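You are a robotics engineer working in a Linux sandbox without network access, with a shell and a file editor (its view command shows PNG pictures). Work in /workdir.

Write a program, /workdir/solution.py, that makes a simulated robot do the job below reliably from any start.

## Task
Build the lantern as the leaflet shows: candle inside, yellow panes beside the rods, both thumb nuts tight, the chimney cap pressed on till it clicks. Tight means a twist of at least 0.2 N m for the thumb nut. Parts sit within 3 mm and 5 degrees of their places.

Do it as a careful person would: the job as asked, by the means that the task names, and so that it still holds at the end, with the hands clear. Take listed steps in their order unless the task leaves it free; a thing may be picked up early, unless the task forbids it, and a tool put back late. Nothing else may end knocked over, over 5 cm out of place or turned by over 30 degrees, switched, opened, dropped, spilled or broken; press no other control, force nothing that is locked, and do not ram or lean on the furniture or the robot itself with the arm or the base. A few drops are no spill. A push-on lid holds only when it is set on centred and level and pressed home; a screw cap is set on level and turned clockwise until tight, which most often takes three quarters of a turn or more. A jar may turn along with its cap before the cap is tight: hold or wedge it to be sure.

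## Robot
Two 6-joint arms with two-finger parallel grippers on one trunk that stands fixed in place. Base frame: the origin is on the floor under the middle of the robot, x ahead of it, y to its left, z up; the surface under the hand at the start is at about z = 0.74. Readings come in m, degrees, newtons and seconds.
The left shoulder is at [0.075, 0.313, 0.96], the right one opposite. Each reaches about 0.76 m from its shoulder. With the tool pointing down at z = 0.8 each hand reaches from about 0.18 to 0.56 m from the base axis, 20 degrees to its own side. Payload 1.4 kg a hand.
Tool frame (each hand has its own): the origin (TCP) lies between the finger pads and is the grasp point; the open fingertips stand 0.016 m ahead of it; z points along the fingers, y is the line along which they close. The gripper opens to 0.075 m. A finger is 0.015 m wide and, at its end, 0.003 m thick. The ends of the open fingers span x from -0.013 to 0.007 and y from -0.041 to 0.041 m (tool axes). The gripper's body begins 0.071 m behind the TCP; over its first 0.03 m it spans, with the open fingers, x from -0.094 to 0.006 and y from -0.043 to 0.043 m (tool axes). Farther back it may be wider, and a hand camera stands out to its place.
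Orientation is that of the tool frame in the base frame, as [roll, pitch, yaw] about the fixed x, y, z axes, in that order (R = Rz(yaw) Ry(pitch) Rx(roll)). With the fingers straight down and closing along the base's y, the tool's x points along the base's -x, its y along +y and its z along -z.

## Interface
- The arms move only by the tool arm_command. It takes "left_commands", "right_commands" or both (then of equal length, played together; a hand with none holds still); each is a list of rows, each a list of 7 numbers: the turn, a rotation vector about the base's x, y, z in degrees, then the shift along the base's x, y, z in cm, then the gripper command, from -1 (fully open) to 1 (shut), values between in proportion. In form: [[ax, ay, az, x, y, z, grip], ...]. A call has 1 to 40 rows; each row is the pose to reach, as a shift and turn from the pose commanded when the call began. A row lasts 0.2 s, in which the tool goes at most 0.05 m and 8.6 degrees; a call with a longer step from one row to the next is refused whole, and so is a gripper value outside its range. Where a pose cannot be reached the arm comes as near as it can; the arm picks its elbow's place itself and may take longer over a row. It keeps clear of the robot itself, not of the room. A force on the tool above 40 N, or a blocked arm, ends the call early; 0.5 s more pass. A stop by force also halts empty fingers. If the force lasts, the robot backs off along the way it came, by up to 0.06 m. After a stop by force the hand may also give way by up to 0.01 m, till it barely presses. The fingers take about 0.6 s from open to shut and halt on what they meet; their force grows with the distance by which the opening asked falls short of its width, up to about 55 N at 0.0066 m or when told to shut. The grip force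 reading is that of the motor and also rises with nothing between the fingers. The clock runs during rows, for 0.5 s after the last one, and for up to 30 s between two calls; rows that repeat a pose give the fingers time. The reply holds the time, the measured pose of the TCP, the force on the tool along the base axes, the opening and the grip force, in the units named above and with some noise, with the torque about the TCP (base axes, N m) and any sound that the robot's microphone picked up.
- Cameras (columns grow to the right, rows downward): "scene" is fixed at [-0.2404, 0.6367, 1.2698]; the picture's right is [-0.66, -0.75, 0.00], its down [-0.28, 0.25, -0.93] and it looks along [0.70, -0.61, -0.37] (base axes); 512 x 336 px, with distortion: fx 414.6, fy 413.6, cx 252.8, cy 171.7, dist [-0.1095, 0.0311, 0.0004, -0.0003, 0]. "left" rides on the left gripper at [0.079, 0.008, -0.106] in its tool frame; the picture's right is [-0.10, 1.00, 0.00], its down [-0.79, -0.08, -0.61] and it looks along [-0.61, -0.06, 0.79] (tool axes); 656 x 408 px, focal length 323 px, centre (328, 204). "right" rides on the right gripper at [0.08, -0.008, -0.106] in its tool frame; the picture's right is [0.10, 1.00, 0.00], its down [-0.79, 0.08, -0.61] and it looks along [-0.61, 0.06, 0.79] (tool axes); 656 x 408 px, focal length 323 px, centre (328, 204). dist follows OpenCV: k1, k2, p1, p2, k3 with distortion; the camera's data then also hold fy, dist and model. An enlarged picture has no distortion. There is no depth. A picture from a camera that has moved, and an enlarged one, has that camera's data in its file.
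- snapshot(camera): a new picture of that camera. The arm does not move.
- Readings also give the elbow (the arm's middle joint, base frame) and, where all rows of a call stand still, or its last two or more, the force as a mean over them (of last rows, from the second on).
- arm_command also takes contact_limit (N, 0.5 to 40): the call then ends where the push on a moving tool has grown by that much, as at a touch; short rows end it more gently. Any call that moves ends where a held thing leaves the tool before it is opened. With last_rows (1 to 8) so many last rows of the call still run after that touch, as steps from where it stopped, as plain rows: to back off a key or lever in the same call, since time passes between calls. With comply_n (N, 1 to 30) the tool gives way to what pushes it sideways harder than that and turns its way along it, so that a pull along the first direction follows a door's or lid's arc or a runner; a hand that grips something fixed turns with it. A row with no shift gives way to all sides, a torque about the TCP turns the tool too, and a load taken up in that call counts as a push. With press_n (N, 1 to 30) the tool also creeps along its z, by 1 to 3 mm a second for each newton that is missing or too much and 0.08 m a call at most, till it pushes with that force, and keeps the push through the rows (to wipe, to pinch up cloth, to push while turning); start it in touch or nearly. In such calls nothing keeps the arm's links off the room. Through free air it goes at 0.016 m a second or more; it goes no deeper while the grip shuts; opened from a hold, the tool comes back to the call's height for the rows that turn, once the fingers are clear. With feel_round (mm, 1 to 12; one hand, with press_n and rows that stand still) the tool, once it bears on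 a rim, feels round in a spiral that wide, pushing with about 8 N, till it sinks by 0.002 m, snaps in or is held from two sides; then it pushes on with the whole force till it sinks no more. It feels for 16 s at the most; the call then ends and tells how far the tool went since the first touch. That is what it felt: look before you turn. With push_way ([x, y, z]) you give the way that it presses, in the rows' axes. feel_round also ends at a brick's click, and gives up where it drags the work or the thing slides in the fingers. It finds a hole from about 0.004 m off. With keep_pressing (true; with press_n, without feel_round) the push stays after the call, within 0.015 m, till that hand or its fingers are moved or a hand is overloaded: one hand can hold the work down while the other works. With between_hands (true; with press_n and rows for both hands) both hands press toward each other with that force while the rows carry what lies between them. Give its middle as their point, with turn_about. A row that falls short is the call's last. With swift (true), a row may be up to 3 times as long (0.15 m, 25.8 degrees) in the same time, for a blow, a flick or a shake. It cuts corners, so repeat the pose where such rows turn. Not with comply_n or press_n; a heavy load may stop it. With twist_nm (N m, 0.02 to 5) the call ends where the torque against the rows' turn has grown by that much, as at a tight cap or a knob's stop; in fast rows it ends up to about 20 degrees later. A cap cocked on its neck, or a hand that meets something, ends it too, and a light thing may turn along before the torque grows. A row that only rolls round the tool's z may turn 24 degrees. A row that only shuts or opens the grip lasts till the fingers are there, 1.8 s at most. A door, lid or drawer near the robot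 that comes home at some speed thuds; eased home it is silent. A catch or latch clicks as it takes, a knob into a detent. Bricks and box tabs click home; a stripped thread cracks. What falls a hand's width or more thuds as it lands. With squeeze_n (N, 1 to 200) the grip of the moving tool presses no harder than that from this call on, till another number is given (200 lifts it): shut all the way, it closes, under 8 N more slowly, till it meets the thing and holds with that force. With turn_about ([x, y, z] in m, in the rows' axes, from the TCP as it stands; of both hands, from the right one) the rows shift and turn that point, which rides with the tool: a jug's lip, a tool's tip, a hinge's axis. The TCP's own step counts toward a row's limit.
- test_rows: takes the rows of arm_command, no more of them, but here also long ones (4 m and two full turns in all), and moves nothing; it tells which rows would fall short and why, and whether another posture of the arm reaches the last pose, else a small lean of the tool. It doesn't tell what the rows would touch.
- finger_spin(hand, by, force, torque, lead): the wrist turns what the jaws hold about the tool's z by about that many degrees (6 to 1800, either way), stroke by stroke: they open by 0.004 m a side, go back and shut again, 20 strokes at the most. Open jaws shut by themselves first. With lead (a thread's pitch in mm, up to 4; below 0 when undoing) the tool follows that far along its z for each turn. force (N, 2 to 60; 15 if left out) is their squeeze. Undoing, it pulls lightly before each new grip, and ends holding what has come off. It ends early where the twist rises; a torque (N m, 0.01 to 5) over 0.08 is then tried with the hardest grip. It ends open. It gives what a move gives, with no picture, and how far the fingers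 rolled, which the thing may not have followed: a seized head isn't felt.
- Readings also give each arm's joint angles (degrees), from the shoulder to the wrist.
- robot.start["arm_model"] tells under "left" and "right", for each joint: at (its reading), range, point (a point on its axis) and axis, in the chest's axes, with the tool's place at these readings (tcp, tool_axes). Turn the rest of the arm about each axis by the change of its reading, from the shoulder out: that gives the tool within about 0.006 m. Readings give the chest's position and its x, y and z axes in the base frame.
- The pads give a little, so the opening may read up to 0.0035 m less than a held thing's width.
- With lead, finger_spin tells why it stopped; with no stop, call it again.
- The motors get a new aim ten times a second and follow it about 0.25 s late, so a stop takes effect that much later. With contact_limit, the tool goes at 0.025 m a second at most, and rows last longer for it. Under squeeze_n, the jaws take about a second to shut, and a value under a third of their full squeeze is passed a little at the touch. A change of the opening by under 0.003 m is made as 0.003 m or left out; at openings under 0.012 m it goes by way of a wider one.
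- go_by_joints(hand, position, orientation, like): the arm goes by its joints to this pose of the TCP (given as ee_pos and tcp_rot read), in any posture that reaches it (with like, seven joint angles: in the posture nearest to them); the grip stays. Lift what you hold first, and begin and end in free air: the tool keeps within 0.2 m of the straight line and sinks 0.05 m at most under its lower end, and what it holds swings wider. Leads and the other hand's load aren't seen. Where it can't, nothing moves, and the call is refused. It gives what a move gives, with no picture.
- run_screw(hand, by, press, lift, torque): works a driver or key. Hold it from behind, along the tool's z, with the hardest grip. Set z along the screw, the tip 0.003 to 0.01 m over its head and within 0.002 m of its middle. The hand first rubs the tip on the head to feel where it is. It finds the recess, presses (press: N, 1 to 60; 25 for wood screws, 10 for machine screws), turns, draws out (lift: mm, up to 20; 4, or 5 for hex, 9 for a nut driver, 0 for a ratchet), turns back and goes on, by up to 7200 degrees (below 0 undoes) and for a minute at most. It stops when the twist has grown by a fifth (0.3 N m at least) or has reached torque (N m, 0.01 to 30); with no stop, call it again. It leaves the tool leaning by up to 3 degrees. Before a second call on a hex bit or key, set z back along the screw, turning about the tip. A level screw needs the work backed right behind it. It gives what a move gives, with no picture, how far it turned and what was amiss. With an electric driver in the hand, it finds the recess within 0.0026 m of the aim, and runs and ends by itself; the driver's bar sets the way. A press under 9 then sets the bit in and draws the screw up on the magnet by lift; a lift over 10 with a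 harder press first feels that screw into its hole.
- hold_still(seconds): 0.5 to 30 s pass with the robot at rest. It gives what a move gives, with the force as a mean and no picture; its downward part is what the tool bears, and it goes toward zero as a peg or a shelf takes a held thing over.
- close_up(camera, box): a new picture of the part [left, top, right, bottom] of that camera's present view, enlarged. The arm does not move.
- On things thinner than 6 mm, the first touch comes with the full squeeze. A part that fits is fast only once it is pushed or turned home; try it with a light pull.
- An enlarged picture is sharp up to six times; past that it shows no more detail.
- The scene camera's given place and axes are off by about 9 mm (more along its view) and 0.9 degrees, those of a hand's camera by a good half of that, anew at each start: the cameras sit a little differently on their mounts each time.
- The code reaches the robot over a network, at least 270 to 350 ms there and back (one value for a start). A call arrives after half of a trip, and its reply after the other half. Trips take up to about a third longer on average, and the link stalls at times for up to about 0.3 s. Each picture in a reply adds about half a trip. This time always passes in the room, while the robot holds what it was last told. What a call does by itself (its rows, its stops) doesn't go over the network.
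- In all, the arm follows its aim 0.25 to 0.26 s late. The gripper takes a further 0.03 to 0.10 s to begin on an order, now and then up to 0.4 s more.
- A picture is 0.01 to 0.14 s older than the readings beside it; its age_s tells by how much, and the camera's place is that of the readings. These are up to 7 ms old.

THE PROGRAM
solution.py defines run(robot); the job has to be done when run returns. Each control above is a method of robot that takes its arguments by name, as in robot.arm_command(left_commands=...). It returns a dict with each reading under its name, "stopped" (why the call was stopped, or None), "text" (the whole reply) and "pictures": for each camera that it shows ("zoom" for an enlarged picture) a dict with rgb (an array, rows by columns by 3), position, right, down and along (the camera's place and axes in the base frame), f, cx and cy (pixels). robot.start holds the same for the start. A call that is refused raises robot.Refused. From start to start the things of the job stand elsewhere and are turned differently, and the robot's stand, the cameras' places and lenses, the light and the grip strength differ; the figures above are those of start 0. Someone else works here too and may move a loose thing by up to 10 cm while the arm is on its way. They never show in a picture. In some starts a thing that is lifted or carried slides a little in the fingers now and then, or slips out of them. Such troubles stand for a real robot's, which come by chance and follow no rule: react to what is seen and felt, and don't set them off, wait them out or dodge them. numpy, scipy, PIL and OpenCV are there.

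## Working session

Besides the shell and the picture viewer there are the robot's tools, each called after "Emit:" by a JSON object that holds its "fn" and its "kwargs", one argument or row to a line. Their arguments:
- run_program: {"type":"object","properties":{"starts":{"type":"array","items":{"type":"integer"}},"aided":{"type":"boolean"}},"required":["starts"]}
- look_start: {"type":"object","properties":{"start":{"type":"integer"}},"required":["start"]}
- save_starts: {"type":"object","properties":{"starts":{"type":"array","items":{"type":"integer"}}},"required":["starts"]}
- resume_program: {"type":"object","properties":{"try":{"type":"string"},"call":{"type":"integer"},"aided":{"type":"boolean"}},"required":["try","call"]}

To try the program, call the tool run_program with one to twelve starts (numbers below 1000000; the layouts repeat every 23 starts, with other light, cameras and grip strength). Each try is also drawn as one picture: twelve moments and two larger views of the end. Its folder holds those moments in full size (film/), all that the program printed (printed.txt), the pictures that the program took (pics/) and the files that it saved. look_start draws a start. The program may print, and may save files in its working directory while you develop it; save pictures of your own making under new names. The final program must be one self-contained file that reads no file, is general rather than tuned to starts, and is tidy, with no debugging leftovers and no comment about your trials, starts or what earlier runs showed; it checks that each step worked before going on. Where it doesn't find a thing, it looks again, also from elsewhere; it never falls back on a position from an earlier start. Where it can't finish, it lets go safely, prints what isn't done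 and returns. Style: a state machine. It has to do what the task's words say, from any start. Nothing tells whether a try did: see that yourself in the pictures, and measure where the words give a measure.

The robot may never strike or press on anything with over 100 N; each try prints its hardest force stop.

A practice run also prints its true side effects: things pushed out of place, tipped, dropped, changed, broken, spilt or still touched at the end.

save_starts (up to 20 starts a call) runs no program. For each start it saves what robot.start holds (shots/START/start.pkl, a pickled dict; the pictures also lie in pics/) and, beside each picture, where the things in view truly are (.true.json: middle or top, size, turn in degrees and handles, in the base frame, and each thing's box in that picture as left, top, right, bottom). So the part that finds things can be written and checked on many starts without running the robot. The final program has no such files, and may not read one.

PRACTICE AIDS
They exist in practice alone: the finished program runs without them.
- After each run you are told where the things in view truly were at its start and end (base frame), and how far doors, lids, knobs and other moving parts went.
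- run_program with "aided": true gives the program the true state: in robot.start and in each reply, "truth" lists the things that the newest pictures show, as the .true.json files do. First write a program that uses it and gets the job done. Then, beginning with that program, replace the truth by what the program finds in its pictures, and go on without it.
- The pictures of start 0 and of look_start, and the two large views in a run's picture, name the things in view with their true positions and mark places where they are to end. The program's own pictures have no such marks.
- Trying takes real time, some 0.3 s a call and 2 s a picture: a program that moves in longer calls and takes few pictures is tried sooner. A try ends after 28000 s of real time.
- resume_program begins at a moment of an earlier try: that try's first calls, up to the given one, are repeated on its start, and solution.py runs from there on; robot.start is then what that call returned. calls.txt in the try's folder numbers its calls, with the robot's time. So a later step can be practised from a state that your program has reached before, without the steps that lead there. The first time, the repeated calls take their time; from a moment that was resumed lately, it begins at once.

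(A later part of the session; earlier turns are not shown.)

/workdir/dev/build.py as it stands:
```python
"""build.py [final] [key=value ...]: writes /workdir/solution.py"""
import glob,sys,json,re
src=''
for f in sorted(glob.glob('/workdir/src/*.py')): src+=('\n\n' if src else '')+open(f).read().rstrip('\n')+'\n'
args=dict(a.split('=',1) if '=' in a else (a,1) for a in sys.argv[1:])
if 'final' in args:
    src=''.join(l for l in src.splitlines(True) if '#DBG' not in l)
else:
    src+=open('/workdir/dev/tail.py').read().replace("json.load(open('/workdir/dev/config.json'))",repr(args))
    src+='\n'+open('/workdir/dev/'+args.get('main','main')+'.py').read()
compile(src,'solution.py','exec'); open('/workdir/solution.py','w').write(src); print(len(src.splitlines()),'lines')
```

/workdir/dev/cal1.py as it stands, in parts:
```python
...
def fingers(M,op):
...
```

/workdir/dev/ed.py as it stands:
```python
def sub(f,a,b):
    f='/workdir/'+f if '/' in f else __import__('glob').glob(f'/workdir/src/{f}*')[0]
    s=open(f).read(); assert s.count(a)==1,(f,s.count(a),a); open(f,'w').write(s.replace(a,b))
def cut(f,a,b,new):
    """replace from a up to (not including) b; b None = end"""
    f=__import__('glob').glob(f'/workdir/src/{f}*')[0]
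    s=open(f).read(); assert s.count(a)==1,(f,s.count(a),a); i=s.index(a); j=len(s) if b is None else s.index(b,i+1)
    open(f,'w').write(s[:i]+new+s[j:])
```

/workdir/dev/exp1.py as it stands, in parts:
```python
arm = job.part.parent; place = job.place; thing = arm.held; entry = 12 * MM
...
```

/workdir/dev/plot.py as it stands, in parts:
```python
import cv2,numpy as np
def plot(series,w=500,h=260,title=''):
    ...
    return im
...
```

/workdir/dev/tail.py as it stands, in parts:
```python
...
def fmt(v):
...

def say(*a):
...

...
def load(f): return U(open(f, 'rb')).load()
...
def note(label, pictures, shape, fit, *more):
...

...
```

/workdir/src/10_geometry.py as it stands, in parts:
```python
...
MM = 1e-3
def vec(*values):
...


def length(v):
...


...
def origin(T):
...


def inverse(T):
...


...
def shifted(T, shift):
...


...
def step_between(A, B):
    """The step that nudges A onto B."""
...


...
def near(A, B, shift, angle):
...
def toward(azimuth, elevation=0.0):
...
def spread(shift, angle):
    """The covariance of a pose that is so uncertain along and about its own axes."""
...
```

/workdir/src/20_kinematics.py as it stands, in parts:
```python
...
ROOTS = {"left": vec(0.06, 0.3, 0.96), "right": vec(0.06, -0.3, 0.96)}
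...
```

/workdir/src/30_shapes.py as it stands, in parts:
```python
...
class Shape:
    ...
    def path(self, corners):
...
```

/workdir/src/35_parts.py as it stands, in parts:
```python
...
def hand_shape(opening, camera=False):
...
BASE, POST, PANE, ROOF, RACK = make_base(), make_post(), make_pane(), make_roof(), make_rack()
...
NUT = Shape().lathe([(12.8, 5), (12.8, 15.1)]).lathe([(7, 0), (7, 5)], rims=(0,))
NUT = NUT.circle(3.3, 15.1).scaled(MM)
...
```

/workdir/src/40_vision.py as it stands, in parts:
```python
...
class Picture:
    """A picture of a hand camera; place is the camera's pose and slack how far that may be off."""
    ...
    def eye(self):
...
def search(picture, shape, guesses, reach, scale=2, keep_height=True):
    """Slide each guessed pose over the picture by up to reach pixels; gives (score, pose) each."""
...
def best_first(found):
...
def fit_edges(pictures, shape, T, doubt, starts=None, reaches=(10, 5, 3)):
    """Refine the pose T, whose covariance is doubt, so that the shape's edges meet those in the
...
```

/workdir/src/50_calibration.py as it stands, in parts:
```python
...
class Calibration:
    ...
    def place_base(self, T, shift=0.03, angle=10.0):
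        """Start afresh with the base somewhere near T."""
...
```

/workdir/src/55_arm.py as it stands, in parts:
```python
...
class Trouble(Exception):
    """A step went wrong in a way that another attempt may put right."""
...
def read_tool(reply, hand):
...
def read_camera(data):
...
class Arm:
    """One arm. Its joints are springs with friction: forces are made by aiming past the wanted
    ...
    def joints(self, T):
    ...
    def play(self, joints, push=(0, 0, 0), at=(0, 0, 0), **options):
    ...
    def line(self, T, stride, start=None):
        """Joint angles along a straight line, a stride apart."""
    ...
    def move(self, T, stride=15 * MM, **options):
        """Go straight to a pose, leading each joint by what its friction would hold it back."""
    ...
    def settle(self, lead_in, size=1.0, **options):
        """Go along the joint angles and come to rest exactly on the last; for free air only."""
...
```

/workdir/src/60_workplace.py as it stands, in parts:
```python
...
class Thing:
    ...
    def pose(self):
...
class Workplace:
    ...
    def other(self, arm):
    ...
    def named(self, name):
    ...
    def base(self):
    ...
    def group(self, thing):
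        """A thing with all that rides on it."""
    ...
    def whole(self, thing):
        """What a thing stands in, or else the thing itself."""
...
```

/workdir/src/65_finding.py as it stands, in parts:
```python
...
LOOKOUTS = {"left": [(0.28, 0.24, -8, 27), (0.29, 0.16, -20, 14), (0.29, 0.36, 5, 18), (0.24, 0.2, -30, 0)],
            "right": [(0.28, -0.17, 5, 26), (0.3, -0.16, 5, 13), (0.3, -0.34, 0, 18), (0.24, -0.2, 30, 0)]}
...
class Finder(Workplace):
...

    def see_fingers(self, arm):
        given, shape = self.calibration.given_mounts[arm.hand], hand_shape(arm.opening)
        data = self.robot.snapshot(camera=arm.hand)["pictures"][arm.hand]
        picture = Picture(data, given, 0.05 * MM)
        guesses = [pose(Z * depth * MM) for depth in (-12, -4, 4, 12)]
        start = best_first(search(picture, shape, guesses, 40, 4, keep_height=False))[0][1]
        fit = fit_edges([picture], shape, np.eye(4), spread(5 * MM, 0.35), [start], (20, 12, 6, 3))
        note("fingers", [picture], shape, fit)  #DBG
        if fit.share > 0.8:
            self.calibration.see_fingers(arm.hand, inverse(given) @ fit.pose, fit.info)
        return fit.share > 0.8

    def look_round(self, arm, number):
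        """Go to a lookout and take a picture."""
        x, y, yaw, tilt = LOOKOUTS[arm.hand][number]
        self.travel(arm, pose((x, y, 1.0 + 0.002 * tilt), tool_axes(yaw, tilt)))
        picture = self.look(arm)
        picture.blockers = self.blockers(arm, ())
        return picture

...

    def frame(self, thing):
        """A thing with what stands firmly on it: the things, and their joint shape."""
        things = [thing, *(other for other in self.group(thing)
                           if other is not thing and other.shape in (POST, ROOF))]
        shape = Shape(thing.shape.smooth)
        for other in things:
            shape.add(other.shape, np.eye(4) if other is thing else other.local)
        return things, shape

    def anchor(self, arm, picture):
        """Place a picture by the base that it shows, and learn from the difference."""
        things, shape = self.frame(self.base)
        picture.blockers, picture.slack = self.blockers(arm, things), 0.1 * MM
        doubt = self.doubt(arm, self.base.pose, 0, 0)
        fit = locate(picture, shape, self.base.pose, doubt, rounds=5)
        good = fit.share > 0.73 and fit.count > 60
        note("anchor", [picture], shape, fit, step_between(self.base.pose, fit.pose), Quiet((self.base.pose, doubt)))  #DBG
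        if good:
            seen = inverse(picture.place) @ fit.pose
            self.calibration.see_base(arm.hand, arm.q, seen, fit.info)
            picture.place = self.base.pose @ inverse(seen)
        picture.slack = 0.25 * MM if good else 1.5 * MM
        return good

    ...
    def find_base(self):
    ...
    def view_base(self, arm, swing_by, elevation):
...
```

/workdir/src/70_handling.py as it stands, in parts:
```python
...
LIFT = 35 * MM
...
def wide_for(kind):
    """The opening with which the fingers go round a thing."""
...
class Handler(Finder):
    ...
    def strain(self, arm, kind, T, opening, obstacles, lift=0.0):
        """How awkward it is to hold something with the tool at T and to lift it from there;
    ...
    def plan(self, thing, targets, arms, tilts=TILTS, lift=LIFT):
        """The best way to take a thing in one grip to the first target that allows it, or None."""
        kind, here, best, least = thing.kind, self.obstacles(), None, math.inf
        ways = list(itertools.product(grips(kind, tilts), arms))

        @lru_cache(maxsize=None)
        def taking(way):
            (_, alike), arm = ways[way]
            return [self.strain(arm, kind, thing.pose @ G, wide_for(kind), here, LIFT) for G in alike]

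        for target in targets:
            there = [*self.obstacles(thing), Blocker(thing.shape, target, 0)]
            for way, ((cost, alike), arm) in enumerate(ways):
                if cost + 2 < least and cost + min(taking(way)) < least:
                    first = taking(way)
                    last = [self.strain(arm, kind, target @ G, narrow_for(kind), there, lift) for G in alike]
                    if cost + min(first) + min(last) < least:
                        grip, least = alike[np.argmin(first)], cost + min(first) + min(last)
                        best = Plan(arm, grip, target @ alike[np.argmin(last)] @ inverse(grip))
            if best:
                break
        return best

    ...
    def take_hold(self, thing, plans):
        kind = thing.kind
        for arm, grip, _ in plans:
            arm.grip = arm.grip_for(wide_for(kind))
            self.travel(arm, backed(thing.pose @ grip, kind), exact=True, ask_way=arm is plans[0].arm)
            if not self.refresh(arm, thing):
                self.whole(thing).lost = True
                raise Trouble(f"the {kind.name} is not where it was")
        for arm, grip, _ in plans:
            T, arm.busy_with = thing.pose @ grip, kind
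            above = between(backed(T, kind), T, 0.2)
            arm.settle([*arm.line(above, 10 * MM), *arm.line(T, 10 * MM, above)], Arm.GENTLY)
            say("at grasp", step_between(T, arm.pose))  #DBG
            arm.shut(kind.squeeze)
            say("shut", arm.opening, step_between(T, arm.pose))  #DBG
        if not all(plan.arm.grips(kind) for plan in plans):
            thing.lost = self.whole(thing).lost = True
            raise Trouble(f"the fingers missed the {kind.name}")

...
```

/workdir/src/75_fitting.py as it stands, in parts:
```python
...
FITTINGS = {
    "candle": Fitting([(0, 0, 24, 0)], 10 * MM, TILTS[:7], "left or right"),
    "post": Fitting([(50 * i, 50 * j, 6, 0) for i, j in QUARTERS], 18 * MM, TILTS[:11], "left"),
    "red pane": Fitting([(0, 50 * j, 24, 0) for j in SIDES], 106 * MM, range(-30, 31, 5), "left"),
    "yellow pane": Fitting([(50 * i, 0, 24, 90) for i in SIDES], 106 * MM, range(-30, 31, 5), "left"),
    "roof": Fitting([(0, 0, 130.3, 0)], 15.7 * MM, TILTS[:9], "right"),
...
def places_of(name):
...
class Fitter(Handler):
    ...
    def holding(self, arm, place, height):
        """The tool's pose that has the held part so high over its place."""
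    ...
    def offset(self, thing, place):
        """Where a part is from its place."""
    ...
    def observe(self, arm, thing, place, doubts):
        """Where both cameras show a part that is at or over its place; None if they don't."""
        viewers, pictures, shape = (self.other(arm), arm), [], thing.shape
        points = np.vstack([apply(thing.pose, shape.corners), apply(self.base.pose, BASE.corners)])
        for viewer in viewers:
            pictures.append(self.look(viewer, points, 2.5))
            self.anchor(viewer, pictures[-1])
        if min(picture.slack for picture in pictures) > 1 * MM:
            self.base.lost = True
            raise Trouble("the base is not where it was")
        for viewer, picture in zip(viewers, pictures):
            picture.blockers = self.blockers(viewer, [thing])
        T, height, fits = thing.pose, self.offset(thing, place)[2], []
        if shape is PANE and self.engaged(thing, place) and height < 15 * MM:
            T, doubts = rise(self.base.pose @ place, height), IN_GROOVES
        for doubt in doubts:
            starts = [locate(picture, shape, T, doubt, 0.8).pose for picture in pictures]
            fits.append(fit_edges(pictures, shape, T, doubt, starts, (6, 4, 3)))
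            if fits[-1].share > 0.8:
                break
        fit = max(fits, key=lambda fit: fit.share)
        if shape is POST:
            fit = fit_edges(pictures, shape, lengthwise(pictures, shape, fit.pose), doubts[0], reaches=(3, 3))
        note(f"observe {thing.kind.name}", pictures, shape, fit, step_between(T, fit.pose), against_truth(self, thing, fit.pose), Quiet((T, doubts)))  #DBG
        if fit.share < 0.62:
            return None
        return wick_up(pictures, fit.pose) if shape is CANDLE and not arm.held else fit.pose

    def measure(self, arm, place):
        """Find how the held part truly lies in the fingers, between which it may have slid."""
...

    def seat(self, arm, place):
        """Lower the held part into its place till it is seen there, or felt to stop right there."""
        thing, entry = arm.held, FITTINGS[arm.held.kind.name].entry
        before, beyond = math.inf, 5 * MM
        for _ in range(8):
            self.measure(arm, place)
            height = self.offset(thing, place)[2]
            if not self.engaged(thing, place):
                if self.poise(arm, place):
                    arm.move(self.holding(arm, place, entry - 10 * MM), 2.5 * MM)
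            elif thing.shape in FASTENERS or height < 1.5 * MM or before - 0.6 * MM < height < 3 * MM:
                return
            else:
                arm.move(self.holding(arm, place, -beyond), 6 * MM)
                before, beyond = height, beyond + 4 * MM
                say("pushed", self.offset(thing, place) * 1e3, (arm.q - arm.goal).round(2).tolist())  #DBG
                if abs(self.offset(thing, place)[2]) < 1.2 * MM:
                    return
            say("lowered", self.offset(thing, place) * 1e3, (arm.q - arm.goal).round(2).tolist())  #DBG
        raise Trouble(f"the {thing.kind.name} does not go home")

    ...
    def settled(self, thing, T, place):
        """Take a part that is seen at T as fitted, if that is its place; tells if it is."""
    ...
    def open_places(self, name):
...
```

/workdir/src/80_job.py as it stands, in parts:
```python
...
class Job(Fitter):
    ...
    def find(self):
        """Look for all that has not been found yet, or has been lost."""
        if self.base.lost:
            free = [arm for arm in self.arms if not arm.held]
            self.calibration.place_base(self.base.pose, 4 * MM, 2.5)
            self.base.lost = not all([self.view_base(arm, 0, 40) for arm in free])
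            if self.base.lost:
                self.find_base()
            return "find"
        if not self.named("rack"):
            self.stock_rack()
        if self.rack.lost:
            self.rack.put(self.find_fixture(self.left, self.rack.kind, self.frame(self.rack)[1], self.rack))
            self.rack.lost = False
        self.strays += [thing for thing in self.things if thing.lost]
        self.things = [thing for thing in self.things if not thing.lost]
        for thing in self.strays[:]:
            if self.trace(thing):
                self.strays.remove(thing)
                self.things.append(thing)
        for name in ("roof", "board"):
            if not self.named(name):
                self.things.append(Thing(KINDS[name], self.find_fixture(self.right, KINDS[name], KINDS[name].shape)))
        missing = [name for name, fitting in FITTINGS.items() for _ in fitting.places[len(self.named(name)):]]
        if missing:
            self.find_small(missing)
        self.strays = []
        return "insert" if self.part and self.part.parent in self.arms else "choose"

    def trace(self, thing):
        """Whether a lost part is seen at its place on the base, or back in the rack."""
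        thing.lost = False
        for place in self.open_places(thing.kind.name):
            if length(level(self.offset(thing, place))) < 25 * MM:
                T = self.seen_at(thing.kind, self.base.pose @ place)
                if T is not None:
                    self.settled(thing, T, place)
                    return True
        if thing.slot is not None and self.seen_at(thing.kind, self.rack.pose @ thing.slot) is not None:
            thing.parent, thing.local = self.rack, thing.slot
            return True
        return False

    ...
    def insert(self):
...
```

View /workdir/tmp/a.png

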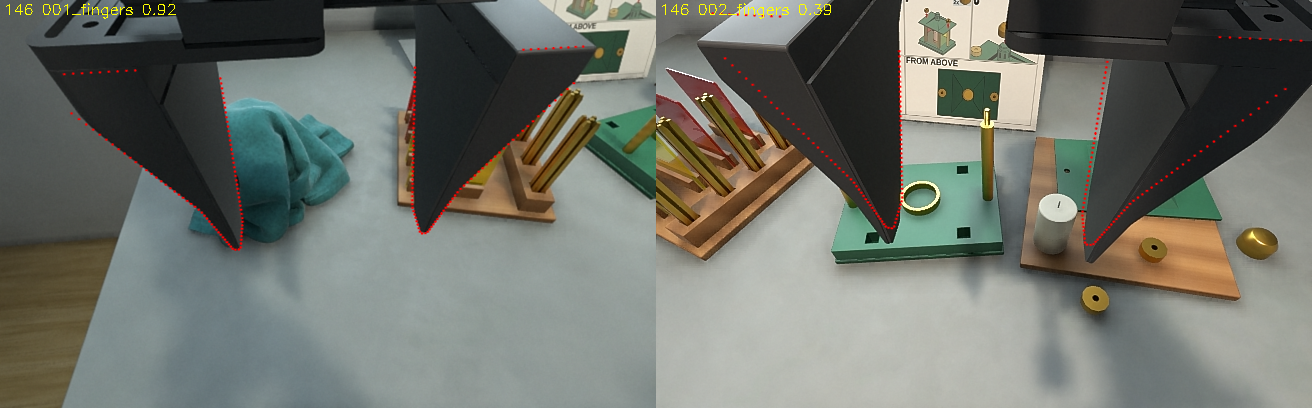

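```bash
cd /workdir/dev; cat > p3.py <<'E'
from base import *
fs=sorted(glob.glob('/workdir/runs/03[1-5]_start*/dbg/*fingers.pkl'))
pics=[(f.split('/')[3]+f.split('/')[-1][:3],load(f)[1][0]) for f in fs]
for n in range(23):
    st=pickle.load(open(f'/workdir/shots/{n}/start.pkl','rb'))
    for h in ROOTS:
        given=inverse(read_tool(st,h))@read_camera(st['pictures'][h])
        pics.append((f'shot{n}{h}',Picture(st['pictures'][h],given,0.05*MM)))
shape=hand_shape(0.075)
out=[];t0=time.time()
for nm,picture in pics:
    guesses=[pose(vec(x,0,z)*MM) for x,z in itertools.product((-8,0,8),(-15,-7,0,7,15))]
    found=best_first(search(picture,shape,guesses,40,4,keep_height=False))
    res=[]
    for k,(sc,start) in enumerate(found[:8]):
        fit=fit_edges([picture],shape,np.eye(4),spread(5*MM,0.35),[start],(20,12,6,3))
        res.append(fit)
    b=max(res,key=lambda f:f.share)
    out.append((b.share,origin(b.pose)*1e3))
    if b.share<0.88 or res[0].share<0.8: print(nm,np.round([f.share for f in res],2),fmt(b.pose))
print(time.time()-t0,len(pics)); P_=np.array([p for s,p in out]); print(P_.mean(0),P_.std(0),P_.min(0),P_.max(0),min(s for s,p in out))
E
python3 p3.py
```

```text
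031_start123002 [0.43 0.9  0.9  0.89 0.69 0.47 0.89 0.64] [[-2.8 -2.3  3.3] yaw 0.1 lean 0.3]
43.356180906295776 114
[-0.1802  0.5303 -1.045 ] [4.2058 3.3317 5.0376] [ -7.782   -6.0654 -11.8568] [11.7406  7.0587 11.9191] 0.8881028170559464
```

```bash
cd /workdir; grep -h 'at grasp' runs/03[345]_start*/trace.txt | sed 's/.*\[//; s/\]//' | awk '{print sqrt($1*$1+$2*$2+$3*$3)}' | sort -n | tail -8 | tr '\n' ' '
python3 - <<'E'
import sys
sys.path.insert(0,'/workdir/dev')
from ed import *
cut('65','    def see_fingers(self, arm):','    def look_round','''    def see_fingers(self, arm):
        """Learn how the camera sits on the hand, against another background if need be."""
        given, shape = self.calibration.given_mounts[arm.hand], hand_shape(arm.opening)
        guesses = [pose(vec(x, 0, z) * MM) for x, z in itertools.product((-8, 0, 8), range(-14, 15, 7))]
        for number in range(len(LOOKOUTS[arm.hand])):
            picture = Picture(self.robot.snapshot(camera=arm.hand)["pictures"][arm.hand], given, 0.05 * MM)
            starts = best_first(search(picture, shape, guesses, 40, 4, keep_height=False))[:6]
            fit = max((fit_edges([picture], shape, np.eye(4), spread(5 * MM, 0.35), [start], (20, 12, 6, 3))
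                       for _, start in starts), key=lambda fit: fit.share)
            note("fingers", [picture], shape, fit)  #DBG
            if fit.share > 0.8:
                return self.calibration.see_fingers(arm.hand, inverse(given) @ fit.pose, fit.info)
            self.look_round(arm, number)
        raise Trouble(f"the {arm.hand} fingers are not seen well")

''')
sub('70','''            arm.settle([*arm.line(above, 10 * MM), *arm.line(T, 10 * MM, above)], Arm.GENTLY)
            say("at grasp", step_between(T, arm.pose))  #DBG
''','''            miss = arm.settle([*arm.line(above, 10 * MM), *arm.line(T, 10 * MM, above)], Arm.GENTLY)
            say("at grasp", step_between(T, arm.pose))  #DBG
            if miss > 6 * MM:
                self.whole(thing).lost = True
                raise Trouble(f"the fingers met something on their way to the {kind.name}")
''')
E
sed -i 's/\bP = /Pl = /; s/, P)/, Pl)/; s/, P, /, Pl, /' dev/exp1.py; cat dev/exp1.py | grep -n 'Pl\|P,'; python3 dev/build.py setbacks=3 skip=candle,post,red_pane,yellow_pane until=insert:nut after=exp1
```

```text
2.60096 2.70498 3.86731 4.52237 4.63674 8.48816 12.2582 14.8985 8:        Pl = shifted(place, bias)
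9:        job.poise(arm, Pl)
10:        arm.move(job.holding(arm, Pl, entry - deep * MM), 2.5 * MM)
12:        T = job.holding(arm, Pl, entry - deep * MM)
2444 lines
```

Emit:
{"fn": "run_program", "kwargs": {
  "starts": [138,146],
  "aided": true
}}

```text
start 138: the program ran to its end; ended at 462 s after 186 calls; force stops 0; side effects: none; picture: runs/036_start138/film.png
truly, at the start (base frame, m): lantern base middle [0.486, 0.076, 0.813], turned -106.0 degrees; grooved post middle [0.592, 0.258, 0.812], turned -90.0 degrees; grooved post middle [0.546, 0.258, 0.812], turned -90.0 degrees; grooved post middle [0.5, 0.258, 0.812], turned -90.0 degrees; grooved post middle [0.454, 0.257, 0.812], turned -90.0 degrees; red glass pane middle [0.589, 0.364, 0.802], turned -90.0 degrees; red glass pane middle [0.543, 0.364, 0.802], turned -90.0 degrees; yellow glass pane middle [0.501, 0.364, 0.802], turned -90.0 degrees; yellow glass pane middle [0.455, 0.363, 0.802], turned -90.0 degrees; pillar candle middle [0.371, -0.104, 0.77], turned -67.0 degrees; lantern roof middle [0.603, -0.239, 0.781], turned -95.0 degrees; thumb nut middle [0.39, -0.193, 0.747], turned 150.0 degrees; thumb nut middle [0.491, -0.257, 0.757], turned 85.0 degrees; chimney cap middle [0.479, -0.353, 0.757], turned 7.0 degrees; square parts board middle [0.568, -0.236, 0.745], turned -95.0 degrees; teal t-shirt middle [0.503, 0.589, 0.772], its own corners (two of the hem, then the upper outer ends) [[0.424, 0.585, 0.741], [0.496, 0.593, 0.741], [0.552, 0.491, 0.741], [0.448, 0.666, 0.741]], the middle of its top edge [0.587, 0.566, 0.745], 20% lying open
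truly, at the end (base frame, m): lantern base middle [0.28, -0.014, 0.813], turned -102.0 degrees; grooved post middle [0.592, 0.258, 0.812], turned -90.0 degrees; grooved post middle [0.546, 0.258, 0.812], turned -90.0 degrees; grooved post middle [0.5, 0.258, 0.812], turned -90.0 degrees; grooved post middle [0.454, 0.257, 0.812], turned -90.0 degrees; red glass pane middle [0.589, 0.364, 0.802], turned -90.0 degrees; red glass pane middle [0.543, 0.364, 0.802], turned -90.0 degrees; yellow glass pane middle [0.501, 0.364, 0.802], turned -90.0 degrees; yellow glass pane middle [0.455, 0.363, 0.802], turned -90.0 degrees; pillar candle middle [0.371, -0.104, 0.77], turned -67.0 degrees; lantern roof middle [0.281, -0.013, 0.901], turned -102.0 degrees; thumb nut middle [0.296, 0.065, 0.888], turned 86.0 degrees; thumb nut middle [0.491, -0.257, 0.757], turned 85.0 degrees; chimney cap middle [0.479, -0.353, 0.757], turned 7.0 degrees; pane stand middle [0.522, 0.324, 0.757], turned -90.0 degrees

start 146: the program ran to its end; ended at 314 s after 128 calls; force stops 0; side effects: lamp candle is still touched; picture: runs/036_start146/film.png
truly, at the start (base frame, m): lantern base middle [0.506, -0.074, 0.813], turned -76.0 degrees; grooved post middle [0.563, 0.137, 0.812], turned -104.0 degrees; grooved post middle [0.518, 0.149, 0.812], turned -104.0 degrees; grooved post middle [0.473, 0.16, 0.812], turned -104.0 degrees; grooved post middle [0.429, 0.171, 0.812], turned -104.0 degrees; red glass pane middle [0.587, 0.241, 0.802], turned -104.0 degrees; red glass pane middle [0.542, 0.252, 0.802], turned -104.0 degrees; yellow glass pane middle [0.501, 0.262, 0.802], turned -104.0 degrees; yellow glass pane middle [0.456, 0.273, 0.802],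 turned -104.0 degrees; pillar candle middle [0.485, -0.23, 0.78], turned 90.0 degrees; lantern roof middle [0.605, -0.326, 0.781], turned 95.0 degrees; thumb nut middle [0.422, -0.277, 0.747], turned -50.0 degrees; thumb nut middle [0.485, -0.337, 0.757], turned 90.0 degrees; chimney cap middle [0.523, -0.458, 0.752], turned -180.0 degrees; teal t-shirt middle [0.503, 0.489, 0.772], its own corners (two of the hem, then the upper outer ends) [[0.424, 0.485, 0.741], [0.496, 0.493, 0.741], [0.552, 0.391, 0.741], [0.448, 0.566, 0.741]], the middle of its top edge [0.587, 0.466, 0.745], 20% lying open; square parts board middle [0.56, -0.31, 0.745], turned -90.0 degrees
truly, at the end (base frame, m): lantern base middle [0.281, -0.018, 0.813], turned -85.0 degrees; grooved post middle [0.563, 0.137, 0.812], turned -104.0 degrees; grooved post middle [0.518, 0.149, 0.812], turned -104.0 degrees; grooved post middle [0.473, 0.16, 0.812], turned -104.0 degrees; grooved post middle [0.429, 0.171, 0.812], turned -104.0 degrees; red glass pane middle [0.587, 0.241, 0.802], turned -104.0 degrees; red glass pane middle [0.542, 0.252, 0.802], turned -104.0 degrees; yellow glass pane middle [0.501, 0.262, 0.802], turned -104.0 degrees; yellow glass pane middle [0.456, 0.273, 0.802], turned -104.0 degrees; pillar candle middle [0.491, -0.232, 0.78], turned 95.0 degrees; lantern roof middle [0.282, -0.018, 0.901], turned 95.0 degrees; thumb nut middle [0.422, -0.277, 0.747], turned -50.0 degrees; thumb nut middle [0.485, -0.337, 0.757], turned 90.0 degrees; chimney cap middle [0.523, -0.458, 0.752], turned -180.0 degrees; square parts board middle [0.56, -0.31, 0.745], turned -90.0 degrees; pane stand middle [0.512, 0.218, 0.757], turned -104.0 degrees
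```

```bash
cd /workdir; for s in 138 146; do echo == $s; grep -v 'anchor\|slide\|observe\|poised' runs/036_start$s/trace.txt | sed -n '/===== fetch nut/,$p' | cut -c1-170 | tail -60; done
```

```text
== 138
102 t265 at grasp [-0.86 -0.08 -0.56 -0.13 -0.28 -0.08]
104 t268 shut 0.0249 [-0.71  0.07 -0.81 -0.12 -0.08  0.02]
105 t270/285/59 ===== insert 
113 t297 EXP 6 1.5 lowered [-1.4204 -0.3147 11.0324]
114 t300    circle 3 [ 0.1 -1.4 10.9]
115 t304    circle 5 [ 1.5 -0.4  5.3]
116 t305    centred [-0.5356  1.2307  5.7294]
118 t305    seen [0.2282 0.2392 5.7079]
121 t316 EXP 6 2.2 lowered [1.9608 0.1111 6.5391]
122 t317    centred [0.5409 0.7389 6.3637]
124 t317    seen [0.1958 0.3935 6.9909]
128 t332 EXP 6 3 lowered [-1.945   2.4743 11.0558]
129 t335    circle 3 [-1.3  1.8 11.1]
130 t338    circle 5 [ 0.3  2.6 11.4]
131 t342    circle 7 [ 1.5 -0.2  5.5]
132 t343    centred [-0.6177  1.7688  5.7064]
134 t343    seen [0.1093 0.2823 5.7821]
137 t353 EXP 6 3 lowered [-0.122  -3.4255 11.4462]
138 t357    circle 3 [ 1.4 -3.6 11.2]
139 t360    circle 5 [ 2.1 -1.8  5.7]
140 t361    centred [ 0.5652 -0.0675  5.9508]
142 t361    seen [0.1718 0.373  5.7128]
145 t372 EXP 6 3.6 lowered [ 2.7878  2.7822 11.1369]
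148 t377    circle 3 [ 2.1  3.9 11.5] [ 2.4  3.6 11.5] [ 3.4  2.6 11.2]
151 t382    circle 5 [ 3.9  6.  11. ] [ 3.1  5.9 11.6] [ 4.8  2.9 11. ]
154 t388    circle 7 [ 4.9  7.1 11.2] [ 0.9  6.1 11.7] [ 3.2 -1.  10.5]
155 t389    centred [0.0716 0.903  6.2075]
157 t389    seen [-0.0573  0.1966  5.8547]
160 t400 EXP 10 1.5 lowered [-1.1443  0.9139 11.5885]
161 t403    circle 4 [ 0.  -0.2 11.2]
162 t406    circle 6 [ 0.3 -0.2 11.2]
163 t410    circle 8 [ 2.4 -1.4  5.9]
164 t411    centred [-0.0013  0.5258  5.6727]
166 t411    seen [0.2469 0.9557 5.6858]
170 t423 EXP 10 2.2 lowered [2.6282 0.1281 7.3869]
171 t424    centred [2.623  0.1418 6.9892]
173 t424    seen [0.123  0.7919 5.8235]
179 t444 EXP 10 3 lowered [0.2898 1.8091 9.3427]
180 t447    circle 4 [0.7 0.8 9.2]
181 t450    circle 6 [ 0.6  0.7 10. ]
182 t454    circle 8 [ 0.6  0.5 11.5]
183 t455    centred [ 0.058   1.9249 10.9661]
185 t455    seen [0.0209 1.058  6.2806]
186 t462 Traceback (most recent call last):
  File "solution.py", line 2440, in run
    if 'after' in CONFIG: exec(open(f"/workdir/dev/{CONFIG['after']}.py").read(), globals().update(job=job, robot=robot) or globals())
                          ~~~~^^^^^^^^^^^^^^^^^^^^^^^^^^^^^^^^^^^^^^^^^^^^^^^^^^^^^^^^^^^^^^^^^^^^^^^^^^^^^^^^^^^^^^^^^^^^^^^^^^^^^^^^
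  File "<string>", line 25, in <module>
  File "solution.py", line 1978, in lift_clear
    arm.move(rise(arm.pose, short), 5 * MM)
    ~~~~~~~~^^^^^^^^^^^^^^^^^^^^^^^^^^^^^^^
  File "solution.py", line 1024, in move
    self.play([q + lead for q in joints], **options)
    ~~~~~~~~~^^^^^^^^^^^^^^^^^^^^^^^^^^^^^^^^^^^^^^^
  File "solution.py", line 1011, in play
    return send({self: [self.aim(q, push, at) for q in joints]}, **options)
  File "solution.py", line 1079, in send
    raise Trouble(stopped)
<run_path>.Trouble: stopped in row 5 (right hand): the held thing left the tool; the commanded pose is now the measured one

== 146
89 t218/235/49 ===== fetch nut
91 t228 refresh nut share 0.88 n 152 [[ 426.  -276.4  739.6] yaw 0.1 lean 0.0] [ 1.24  0.87  0.13 -0.01  0.02  0.05]
92 t232 at grasp [ -4.62   0.35 -15.37  -0.47  -1.13  -0.18]
92 t232 TROUBLE fetch the fingers met something on their way to the nut
92 t232/246/50 ===== recover 
95 t237/250/50 ===== find 
97 t241 candidates ['nut'] [(0.5, [427.0, -279.0, 748.0])]
101 t248 identify nut share 0.95 n 271 [[ 426.1 -276.6  739.6] yaw 0.0 lean 0.1]  [(0.98, 'nut', 0), (0.7, 'nut', 180), (0.41, 'nut', 48), (0.36, 'nut', 24), (0.31, 'nut'
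101 t248 found nut [[ 426.1 -276.6  739.6] yaw 0.0 lean 0.1]
101 t248/261/52 ===== choose 
101 t248/261/52 ===== fetch nut
103 t254 refresh nut share 0.88 n 167 [[ 425.7 -275.2  739.9] yaw 0.0 lean 0.2] [-0.38  1.43  0.25  0.16  0.19  0.03]
104 t259 at grasp [ -3.5   -0.41 -13.4    0.11  -0.91  -0.2 ]
104 t259 TROUBLE fetch the fingers met something on their way to the nut
104 t259/271/52 ===== recover 
107 t264/276/52 ===== find 
109 t268 candidates ['nut'] [(0.5, [427.0, -278.0, 748.0])]
113 t275 identify nut share 0.97 n 220 [[ 425.9 -276.5  739.7] yaw -0.2 lean 0.1]  [(1.0, 'nut', 0), (0.98, 'nut', 0), (0.72, 'nut', 180), (0.43, 'nut', 54), (0.38, 'nut'
113 t275 found nut [[ 425.9 -276.5  739.7] yaw -0.2 lean 0.1]
113 t275/287/55 ===== choose 
113 t275/287/55 ===== fetch nut
115 t282 refresh nut share 0.86 n 166 [[ 425.8 -276.3  739.8] yaw -0.2 lean 0.1] [-0.08  0.27  0.04  0.04  0.14  0.01]
116 t287 at grasp [ -3.11   0.64 -12.15  -0.22  -0.61  -0.61]
116 t287 TROUBLE fetch the fingers met something on their way to the nut
116 t287/296/55 ===== recover 
119 t292/300/55 ===== find 
121 t296 candidates ['nut'] [(0.49, [427.0, -279.0, 748.0])]
125 t302 identify nut share 0.95 n 298 [[ 425.9 -276.9  739.7] yaw -0.0 lean 0.2]  [(0.98, 'nut', 0), (0.94, 'nut', 0), (0.7, 'nut', 180), (0.37, 'nut', 89), (0.31, 'nut'
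125 t302 found nut [[ 425.9 -276.9  739.7] yaw -0.0 lean 0.2]
125 t302/310/57 ===== choose 
125 t302/311/58 ===== fetch nut
127 t309 refresh nut share 0.87 n 166 [[ 425.7 -276.3  739.7] yaw -0.0 lean 0.2] [-0.24  0.58 -0.    0.07 -0.01  0.01]
128 t314 at grasp [ -2.68  -0.6  -17.17  -0.62  -0.34  -0.36]
128 t314 TROUBLE fetch the fingers met something on their way to the nut
128 t314/319/58 ===== recover 
128 t314 Traceback (most recent call last):
  File "solution.py", line 2440, in run
    if 'after' in CONFIG: exec(open(f"/workdir/dev/{CONFIG['after']}.py").read(), globals().update(job=job, robot=robot) or globals())
                          ~~~~^^^^^^^^^^^^^^^^^^^^^^^^^^^^^^^^^^^^^^^^^^^^^^^^^^^^^^^^^^^^^^^^^^^^^^^^^^^^^^^^^^^^^^^^^^^^^^^^^^^^^^^^
  File "<string>", line 1, in <module>
AttributeError: 'NoneType' object has no attribute 'held'
```

```bash
cd /workdir; grep 'fingers share' runs/036*/trace.txt | cut -c1-120; python3 - <<'E'
import sys
sys.path.insert(0,'/workdir/dev')
from ed import *
sub('75','''    def seat(self, arm, place):
''','''    def feel_in(self, arm, place):
        """If the held part rests on the rim of its place, slide it round lightly till it sinks in."""
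        thing, entry = arm.held, FITTINGS[arm.held.kind.name].entry
        T, pressed = self.holding(arm, place, entry - 6 * MM), arm.aimed
        for radius in (5 * MM, 6.5 * MM, 8 * MM):
            if self.offset(thing, place)[2] < entry - 2.5 * MM:
                break
            arm.play([arm.joints(shifted(T, toward(way) * radius)) for way in range(0, 360, 30)])
            say("circled", self.offset(thing, place) * 1e3)  #DBG
        if not near(arm.aimed, pressed, 1 * MM, 1):
            arm.move(pressed, 3 * MM)

    def seat(self, arm, place):
''')
sub('75','''        for _ in range(8):
            self.measure(arm, place)''','''        for attempt in range(8):
            self.measure(arm, place)''')
sub('75','''                    arm.move(self.holding(arm, place, entry - 10 * MM), 2.5 * MM)
''','''                    arm.move(self.holding(arm, place, entry - 10 * MM), 2.5 * MM)
                    if thing.shape is NUT or attempt > 2:
                        self.feel_in(arm, place)
''')
sub('65','''    def frame(self, thing):
        """A thing with what stands firmly on it: the things, and their joint shape."""
        things = [thing, *(other for other in self.group(thing)
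                           if other is not thing and other.shape in (POST, ROOF))]
''','''    def frame(self, thing, without=None):
        """A thing with what stands firmly on it: the things, and their joint shape."""
        things = [thing, *(other for other in self.group(thing)
                           if other not in (thing, without) and other.shape in (POST, ROOF))]
''')
sub('65','''    def anchor(self, arm, picture):
        """Place a picture by the base that it shows, and learn from the difference."""
        things, shape = self.frame(self.base)
''','''    def anchor(self, arm, picture, without=None):
        """Place a picture by the base that it shows, and learn from the difference."""
        things, shape = self.frame(self.base, without)
''')
sub('75','self.anchor(viewer, pictures[-1])','self.anchor(viewer, pictures[-1], thing)')
sub('80','''        if self.base.lost:
            free = [arm for arm in self.arms if not arm.held]
            self.calibration.place_base(self.base.pose, 4 * MM, 2.5)
            self.base.lost = not all([self.view_base(arm, 0, 40) for arm in free])
            if self.base.lost:
                self.find_base()
            return "find"
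''','''        if self.base.lost:
            return "review"
''')
sub('80','''    def trace(self, thing):
''','''    def review(self):
        """See anew where the base stands, and the roof, which a nut may drag within its play."""
        free = [arm for arm in self.arms if not arm.held]
        self.calibration.place_base(self.base.pose, 4 * MM, 2.5)
        self.base.lost = not all([self.view_base(arm, 0, 40) for arm in free])
        if self.base.lost:
            self.find_base()
        elif len(free) == 2 and not self.open_places("roof"):
            roof, place = self.named("roof")[0], places_of("roof")[0]
            T = self.observe(self.right, roof, place, [spread(1 * MM, 0.5)])
            if T is not None and length(origin(T) - origin(self.base.pose @ place)) < 2.5 * MM:
                self.settled(roof, T, place)
        return "find"

    def trace(self, thing):
''')
sub('70','''        """The best way to take a thing in one grip to the first target that allows it, or None."""
''','''        """The best way to take a thing in one grip to the first target that allows it, or None.
        After setbacks the choice varies."""
''')
sub('70','''            return [self.strain(arm, kind, thing.pose @ G, wide_for(kind), here, LIFT) for G in alike]
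''','''            return [self.strain(arm, kind, thing.pose @ G, wide_for(kind), here, LIFT)
                    + self.chance.random() * min(self.setbacks, 2) for G in alike]
''')
E
python3 dev/build.py setbacks=5
```

```text
runs/036_start138/trace.txt:1 t0 fingers share 0.93 n 140 [[-7.1 -3.6 -4.5] yaw 0.2 lean 0.4]
runs/036_start138/trace.txt:2 t0 fingers share 0.96 n 152 [[1.5 2.6 1.9] yaw -0.0 lean 0.1]
runs/036_start146/trace.txt:1 t0 fingers share 0.92 n 156 [[ 4.1 -0.8 -7. ] yaw -0.1 lean 0.1]
runs/036_start146/trace.txt:2 t0 fingers share 0.91 n 162 [[ 11.7  -2.6 -11.9] yaw 0.2 lean 0.3]
2469 lines
```

Emit:
{"fn": "run_program", "kwargs": {
  "starts": [164,169,182,161],
  "aided": true
}}

```text
start 164: the program ran to its end; ended at 1690 s after 683 calls; force stops 0; side effects: none; picture: runs/037_start164/film.png
truly, at the start (base frame, m): lantern base middle [0.466, 0.041, 0.813], turned -108.0 degrees; grooved post middle [0.62, 0.25, 0.812], turned -91.0 degrees; grooved post middle [0.574, 0.25, 0.812], turned -91.0 degrees; grooved post middle [0.528, 0.251, 0.812], turned -91.0 degrees; grooved post middle [0.482, 0.251, 0.812], turned -91.0 degrees; red glass pane middle [0.619, 0.356, 0.802], turned -91.0 degrees; red glass pane middle [0.573, 0.356, 0.802], turned -91.0 degrees; yellow glass pane middle [0.53, 0.356, 0.802], turned -91.0 degrees; yellow glass pane middle [0.484, 0.357, 0.802], turned -91.0 degrees; pillar candle middle [0.524, -0.171, 0.78], turned 169.0 degrees; lantern roof middle [0.644, -0.244, 0.781], turned 98.0 degrees; thumb nut middle [0.419, -0.193, 0.747], turned 139.0 degrees; chimney cap middle [0.489, -0.341, 0.752], turned -132.0 degrees; square parts board middle [0.55, -0.202, 0.745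], turned -88.0 degrees; teal t-shirt middle [0.503, 0.589, 0.772], its own corners (two of the hem, then the upper outer ends) [[0.424, 0.585, 0.741], [0.496, 0.593, 0.741], [0.552, 0.491, 0.741], [0.448, 0.666, 0.741]], the middle of its top edge [0.587, 0.566, 0.745], 20% lying open; pane stand middle [0.551, 0.316, 0.757], turned -91.0 degrees
truly, at the end (base frame, m): lantern base middle [0.279, -0.014, 0.813], turned -105.0 degrees; grooved post middle [0.243, 0.048, 0.808], turned -105.0 degrees; grooved post middle [0.218, -0.049, 0.808], turned 165.0 degrees; grooved post middle [0.34, 0.022, 0.808], turned -105.0 degrees; grooved post middle [0.315, -0.075, 0.808], turned -105.0 degrees; red glass pane middle [0.231, -0.001, 0.816], turned 75.0 degrees; red glass pane middle [0.327, -0.027, 0.816], turned 75.0 degrees; yellow glass pane middle [0.292, 0.034, 0.816], turned 165.0 degrees; yellow glass pane middle [0.266, -0.062, 0.816], turned 165.0 degrees; pillar candle middle [0.279, -0.014, 0.794], turned -130.0 degrees; lantern roof middle [0.28, -0.013, 0.901], turned 75.0 degrees; thumb nut middle [0.299, 0.064, 0.882], turned 55.0 degrees; thumb nut middle [0.259, -0.091, 0.882], turned 87.0 degrees; chimney cap middle [0.28, -0.013, 0.936], turned -28.0 degrees; pane stand middle [0.552, 0.314, 0.757], turned -90.0 degrees; striped cloth middle [0.477, -0.515, 0.761], its own corners [[0.583, -0.501, 0.753], [0.55, -0.593, 0.741], [0.472, -0.566, 0.788], [0.414, -0.419, 0.741]], 25% lying open

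start 169: the program ran to its end; ended at 1577 s after 635 calls; force stops 0; side effects: none; picture: runs/037_start169/film.png
truly, at the start (base frame, m): lantern base middle [0.506, -0.074, 0.813], turned -76.0 degrees; grooved post middle [0.563, 0.137, 0.812], turned -104.0 degrees; grooved post middle [0.518, 0.149, 0.812], turned -104.0 degrees; grooved post middle [0.473, 0.16, 0.812], turned -104.0 degrees; grooved post middle [0.429, 0.171, 0.812], turned -104.0 degrees; red glass pane middle [0.587, 0.241, 0.802], turned -104.0 degrees; red glass pane middle [0.542, 0.252, 0.802], turned -104.0 degrees; yellow glass pane middle [0.501, 0.262, 0.802], turned -104.0 degrees; yellow glass pane middle [0.456, 0.273, 0.802], turned -104.0 degrees; pillar candle middle [0.485, -0.23, 0.78], turned 90.0 degrees; lantern roof middle [0.605, -0.326, 0.781], turned 95.0 degrees; thumb nut middle [0.422, -0.277, 0.747], turned -50.0 degrees; thumb nut middle [0.485, -0.337, 0.757], turned 90.0 degrees; chimney cap middle [0.523, -0.458, 0.752], turned -180.0 degrees; teal t-shirt middle [0.503, 0.489, 0.772], its own corners (two of the hem, then the upper outer ends) [[0.424, 0.485, 0.741], [0.496, 0.493, 0.741], [0.552, 0.391, 0.741], [0.448, 0.566, 0.741]], the middle of its top edge [0.587, 0.466, 0.745], 20% lying open; pane stand middle [0.512, 0.218, 0.757], turned -104.0 degrees
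truly, at the end (base frame, m): lantern base middle [0.277, -0.018, 0.813], turned -84.0 degrees; grooved post middle [0.222, 0.026, 0.808], turned -174.0 degrees; grooved post middle [0.321, 0.036, 0.808], turned -174.0 degrees; grooved post middle [0.232, -0.073, 0.808], turned -174.0 degrees; grooved post middle [0.332, -0.063, 0.808], turned -174.0 degrees; red glass pane middle [0.227, -0.024, 0.816], turned 96.0 degrees; red glass pane middle [0.326, -0.013, 0.816], turned 96.0 degrees; yellow glass pane middle [0.272, 0.031, 0.816], turned -174.0 degrees; yellow glass pane middle [0.283, -0.068, 0.816], turned -174.0 degrees; pillar candle middle [0.277, -0.018, 0.794], turned 154.0 degrees; lantern roof middle [0.278, -0.018, 0.901], turned 96.0 degrees; thumb nut middle [0.268, 0.061, 0.882], turned 97.0 degrees; thumb nut middle [0.285, -0.098, 0.882], turned 145.0 degrees; chimney cap middle [0.278, -0.018, 0.936], turned -86.0 degrees; pane stand middle [0.512, 0.217, 0.757], turned -103.0 degrees; teal t-shirt middle [0.503, 0.489, 0.772], its own corners (two of the hem, then the upper outer ends) [[0.424, 0.485, 0.741], [0.496, 0.493, 0.741], [0.552, 0.391, 0.741], [0.448, 0.566, 0.741]], the middle of its top edge [0.587, 0.466, 0.745], 20% lying open

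start 182: the program ran to its end; ended at 1746 s after 692 calls; force stops 0; side effects: none; picture: runs/037_start182/film.png
truly, at the start (base frame, m): lantern base middle [0.507, -0.042, 0.813], turned -92.0 degrees; grooved post middle [0.593, 0.136, 0.812], turned -95.0 degrees; grooved post middle [0.547, 0.141, 0.812], turned -95.0 degrees; grooved post middle [0.501, 0.145, 0.812], turned -95.0 degrees; grooved post middle [0.456, 0.149, 0.812], turned -95.0 degrees; red glass pane middle [0.601, 0.242, 0.802], turned -95.0 degrees; red glass pane middle [0.555, 0.246, 0.802], turned -95.0 degrees; yellow glass pane middle [0.513, 0.25, 0.802], turned -95.0 degrees; yellow glass pane middle [0.467, 0.254, 0.802], turned -95.0 degrees; pillar candle middle [0.454, -0.162, 0.769], turned -14.0 degrees; lantern roof middle [0.64, -0.3, 0.781], turned 5.0 degrees; thumb nut middle [0.442, -0.278, 0.752], turned 0.0 degrees; thumb nut middle [0.485, -0.337, 0.757], turned 90.0 degrees; chimney cap middle [0.484, -0.436, 0.757], turned 40.0 degrees; teal t-shirt middle [0.503, 0.489, 0.772], its own corners (two of the hem, then the upper outer ends) [[0.424, 0.485, 0.741], [0.496, 0.493, 0.741], [0.552, 0.391, 0.741], [0.448, 0.566, 0.741]], the middle of its top edge [0.587, 0.466, 0.745], 20% lying open; square parts board middle [0.56, -0.31, 0.745], turned -90.0 degrees
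truly, at the end (base frame, m): lantern base middle [0.277, -0.015, 0.813], turned -93.0 degrees; grooved post middle [0.23, 0.037, 0.808], turned 177.0 degrees; grooved post middle [0.33, 0.032, 0.808], turned -92.0 degrees; grooved post middle [0.224, -0.062, 0.808], turned 177.0 degrees; grooved post middle [0.324, -0.068, 0.808], turned 177.0 degrees; red glass pane middle [0.227, -0.013, 0.816], turned -93.0 degrees; red glass pane middle [0.327, -0.019, 0.816], turned -93.0 degrees; yellow glass pane middle [0.279, 0.035, 0.816], turned -3.0 degrees; yellow glass pane middle [0.274, -0.065, 0.816], turned -3.0 degrees; pillar candle middle [0.276, -0.016, 0.794], turned 17.0 degrees; lantern roof middle [0.276, -0.016, 0.901], turned 87.0 degrees; thumb nut middle [0.273, -0.095, 0.882], turned 16.0 degrees; thumb nut middle [0.282, 0.064, 0.882], turned -82.0 degrees; chimney cap middle [0.276, -0.016, 0.936], turned 176.0 degrees; pane stand middle [0.532, 0.208, 0.757], turned -94.0 degrees; teal t-shirt middle [0.503, 0.489, 0.772], its own corners (two of the hem, then the upper outer ends) [[0.424, 0.485, 0.741], [0.496, 0.493, 0.741], [0.552, 0.391, 0.741], [0.448, 0.566, 0.741]], the middle of its top edge [0.587, 0.466, 0.745], 20% lying open

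start 161: the program ran to its end; ended at 1543 s after 607 calls; force stops 0; side effects: none; picture: runs/037_start161/film.png
truly, at the start (base frame, m): lantern base middle [0.486, 0.076, 0.813], turned -106.0 degrees; grooved post middle [0.591, 0.258, 0.812], turned -90.0 degrees; grooved post middle [0.545, 0.258, 0.812], turned -90.0 degrees; grooved post middle [0.499, 0.258, 0.812], turned -90.0 degrees; grooved post middle [0.453, 0.258, 0.812], turned -90.0 degrees; red glass pane middle [0.589, 0.364, 0.802], turned -90.0 degrees; red glass pane middle [0.543, 0.364, 0.802], turned -90.0 degrees; yellow glass pane middle [0.5, 0.364, 0.802], turned -90.0 degrees; yellow glass pane middle [0.454, 0.364, 0.802], turned -90.0 degrees; pillar candle middle [0.371, -0.104, 0.77], turned -67.0 degrees; lantern roof middle [0.603, -0.239, 0.781], turned -95.0 degrees; thumb nut middle [0.39, -0.193, 0.747], turned 150.0 degrees; thumb nut middle [0.491, -0.257, 0.757], turned 85.0 degrees; chimney cap middle [0.479, -0.353, 0.757], turned 7.0 degrees; striped cloth middle [0.477, -0.515, 0.761], its own corners [[0.583, -0.501, 0.753], [0.55, -0.593, 0.741], [0.472, -0.566, 0.788], [0.414, -0.419, 0.741]], 25% lying open; teal t-shirt middle [0.503, 0.589, 0.772], its own corners (two of the hem, then the upper outer ends) [[0.424, 0.585, 0.741], [0.496, 0.593, 0.741], [0.552, 0.491, 0.741], [0.448, 0.666, 0.741]], the middle of its top edge [0.587, 0.567, 0.745], 20% lying open
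truly, at the end (base frame, m): lantern base middle [0.28, -0.015, 0.813], turned -101.0 degrees; grooved post middle [0.24, 0.044, 0.808], turned -102.0 degrees; grooved post middle [0.221, -0.054, 0.808], turned 169.0 degrees; grooved post middle [0.338, 0.024, 0.808], turned -101.0 degrees; grooved post middle [0.319, -0.074, 0.808], turned 169.0 degrees; red glass pane middle [0.231, -0.005, 0.816], turned 79.0 degrees; red glass pane middle [0.328, -0.025, 0.816], turned 79.0 degrees; yellow glass pane middle [0.289, 0.034, 0.816], turned 169.0 degrees; yellow glass pane middle [0.27, -0.063, 0.816], turned 169.0 degrees; pillar candle middle [0.279, -0.015, 0.794], turned -80.0 degrees; lantern roof middle [0.28, -0.014, 0.901], turned -101.0 degrees; thumb nut middle [0.295, 0.064, 0.882], turned 83.0 degrees; thumb nut middle [0.264, -0.093, 0.882], turned 109.0 degrees; chimney cap middle [0.28, -0.014, 0.936], turned 119.0 degrees; pane stand middle [0.525, 0.322, 0.757], turned -90.0 degrees; striped cloth middle [0.477, -0.515, 0.761], its own corners [[0.583, -0.501, 0.753], [0.55, -0.593, 0.741], [0.472, -0.566, 0.788], [0.414, -0.419, 0.741]], 25% lying open
```

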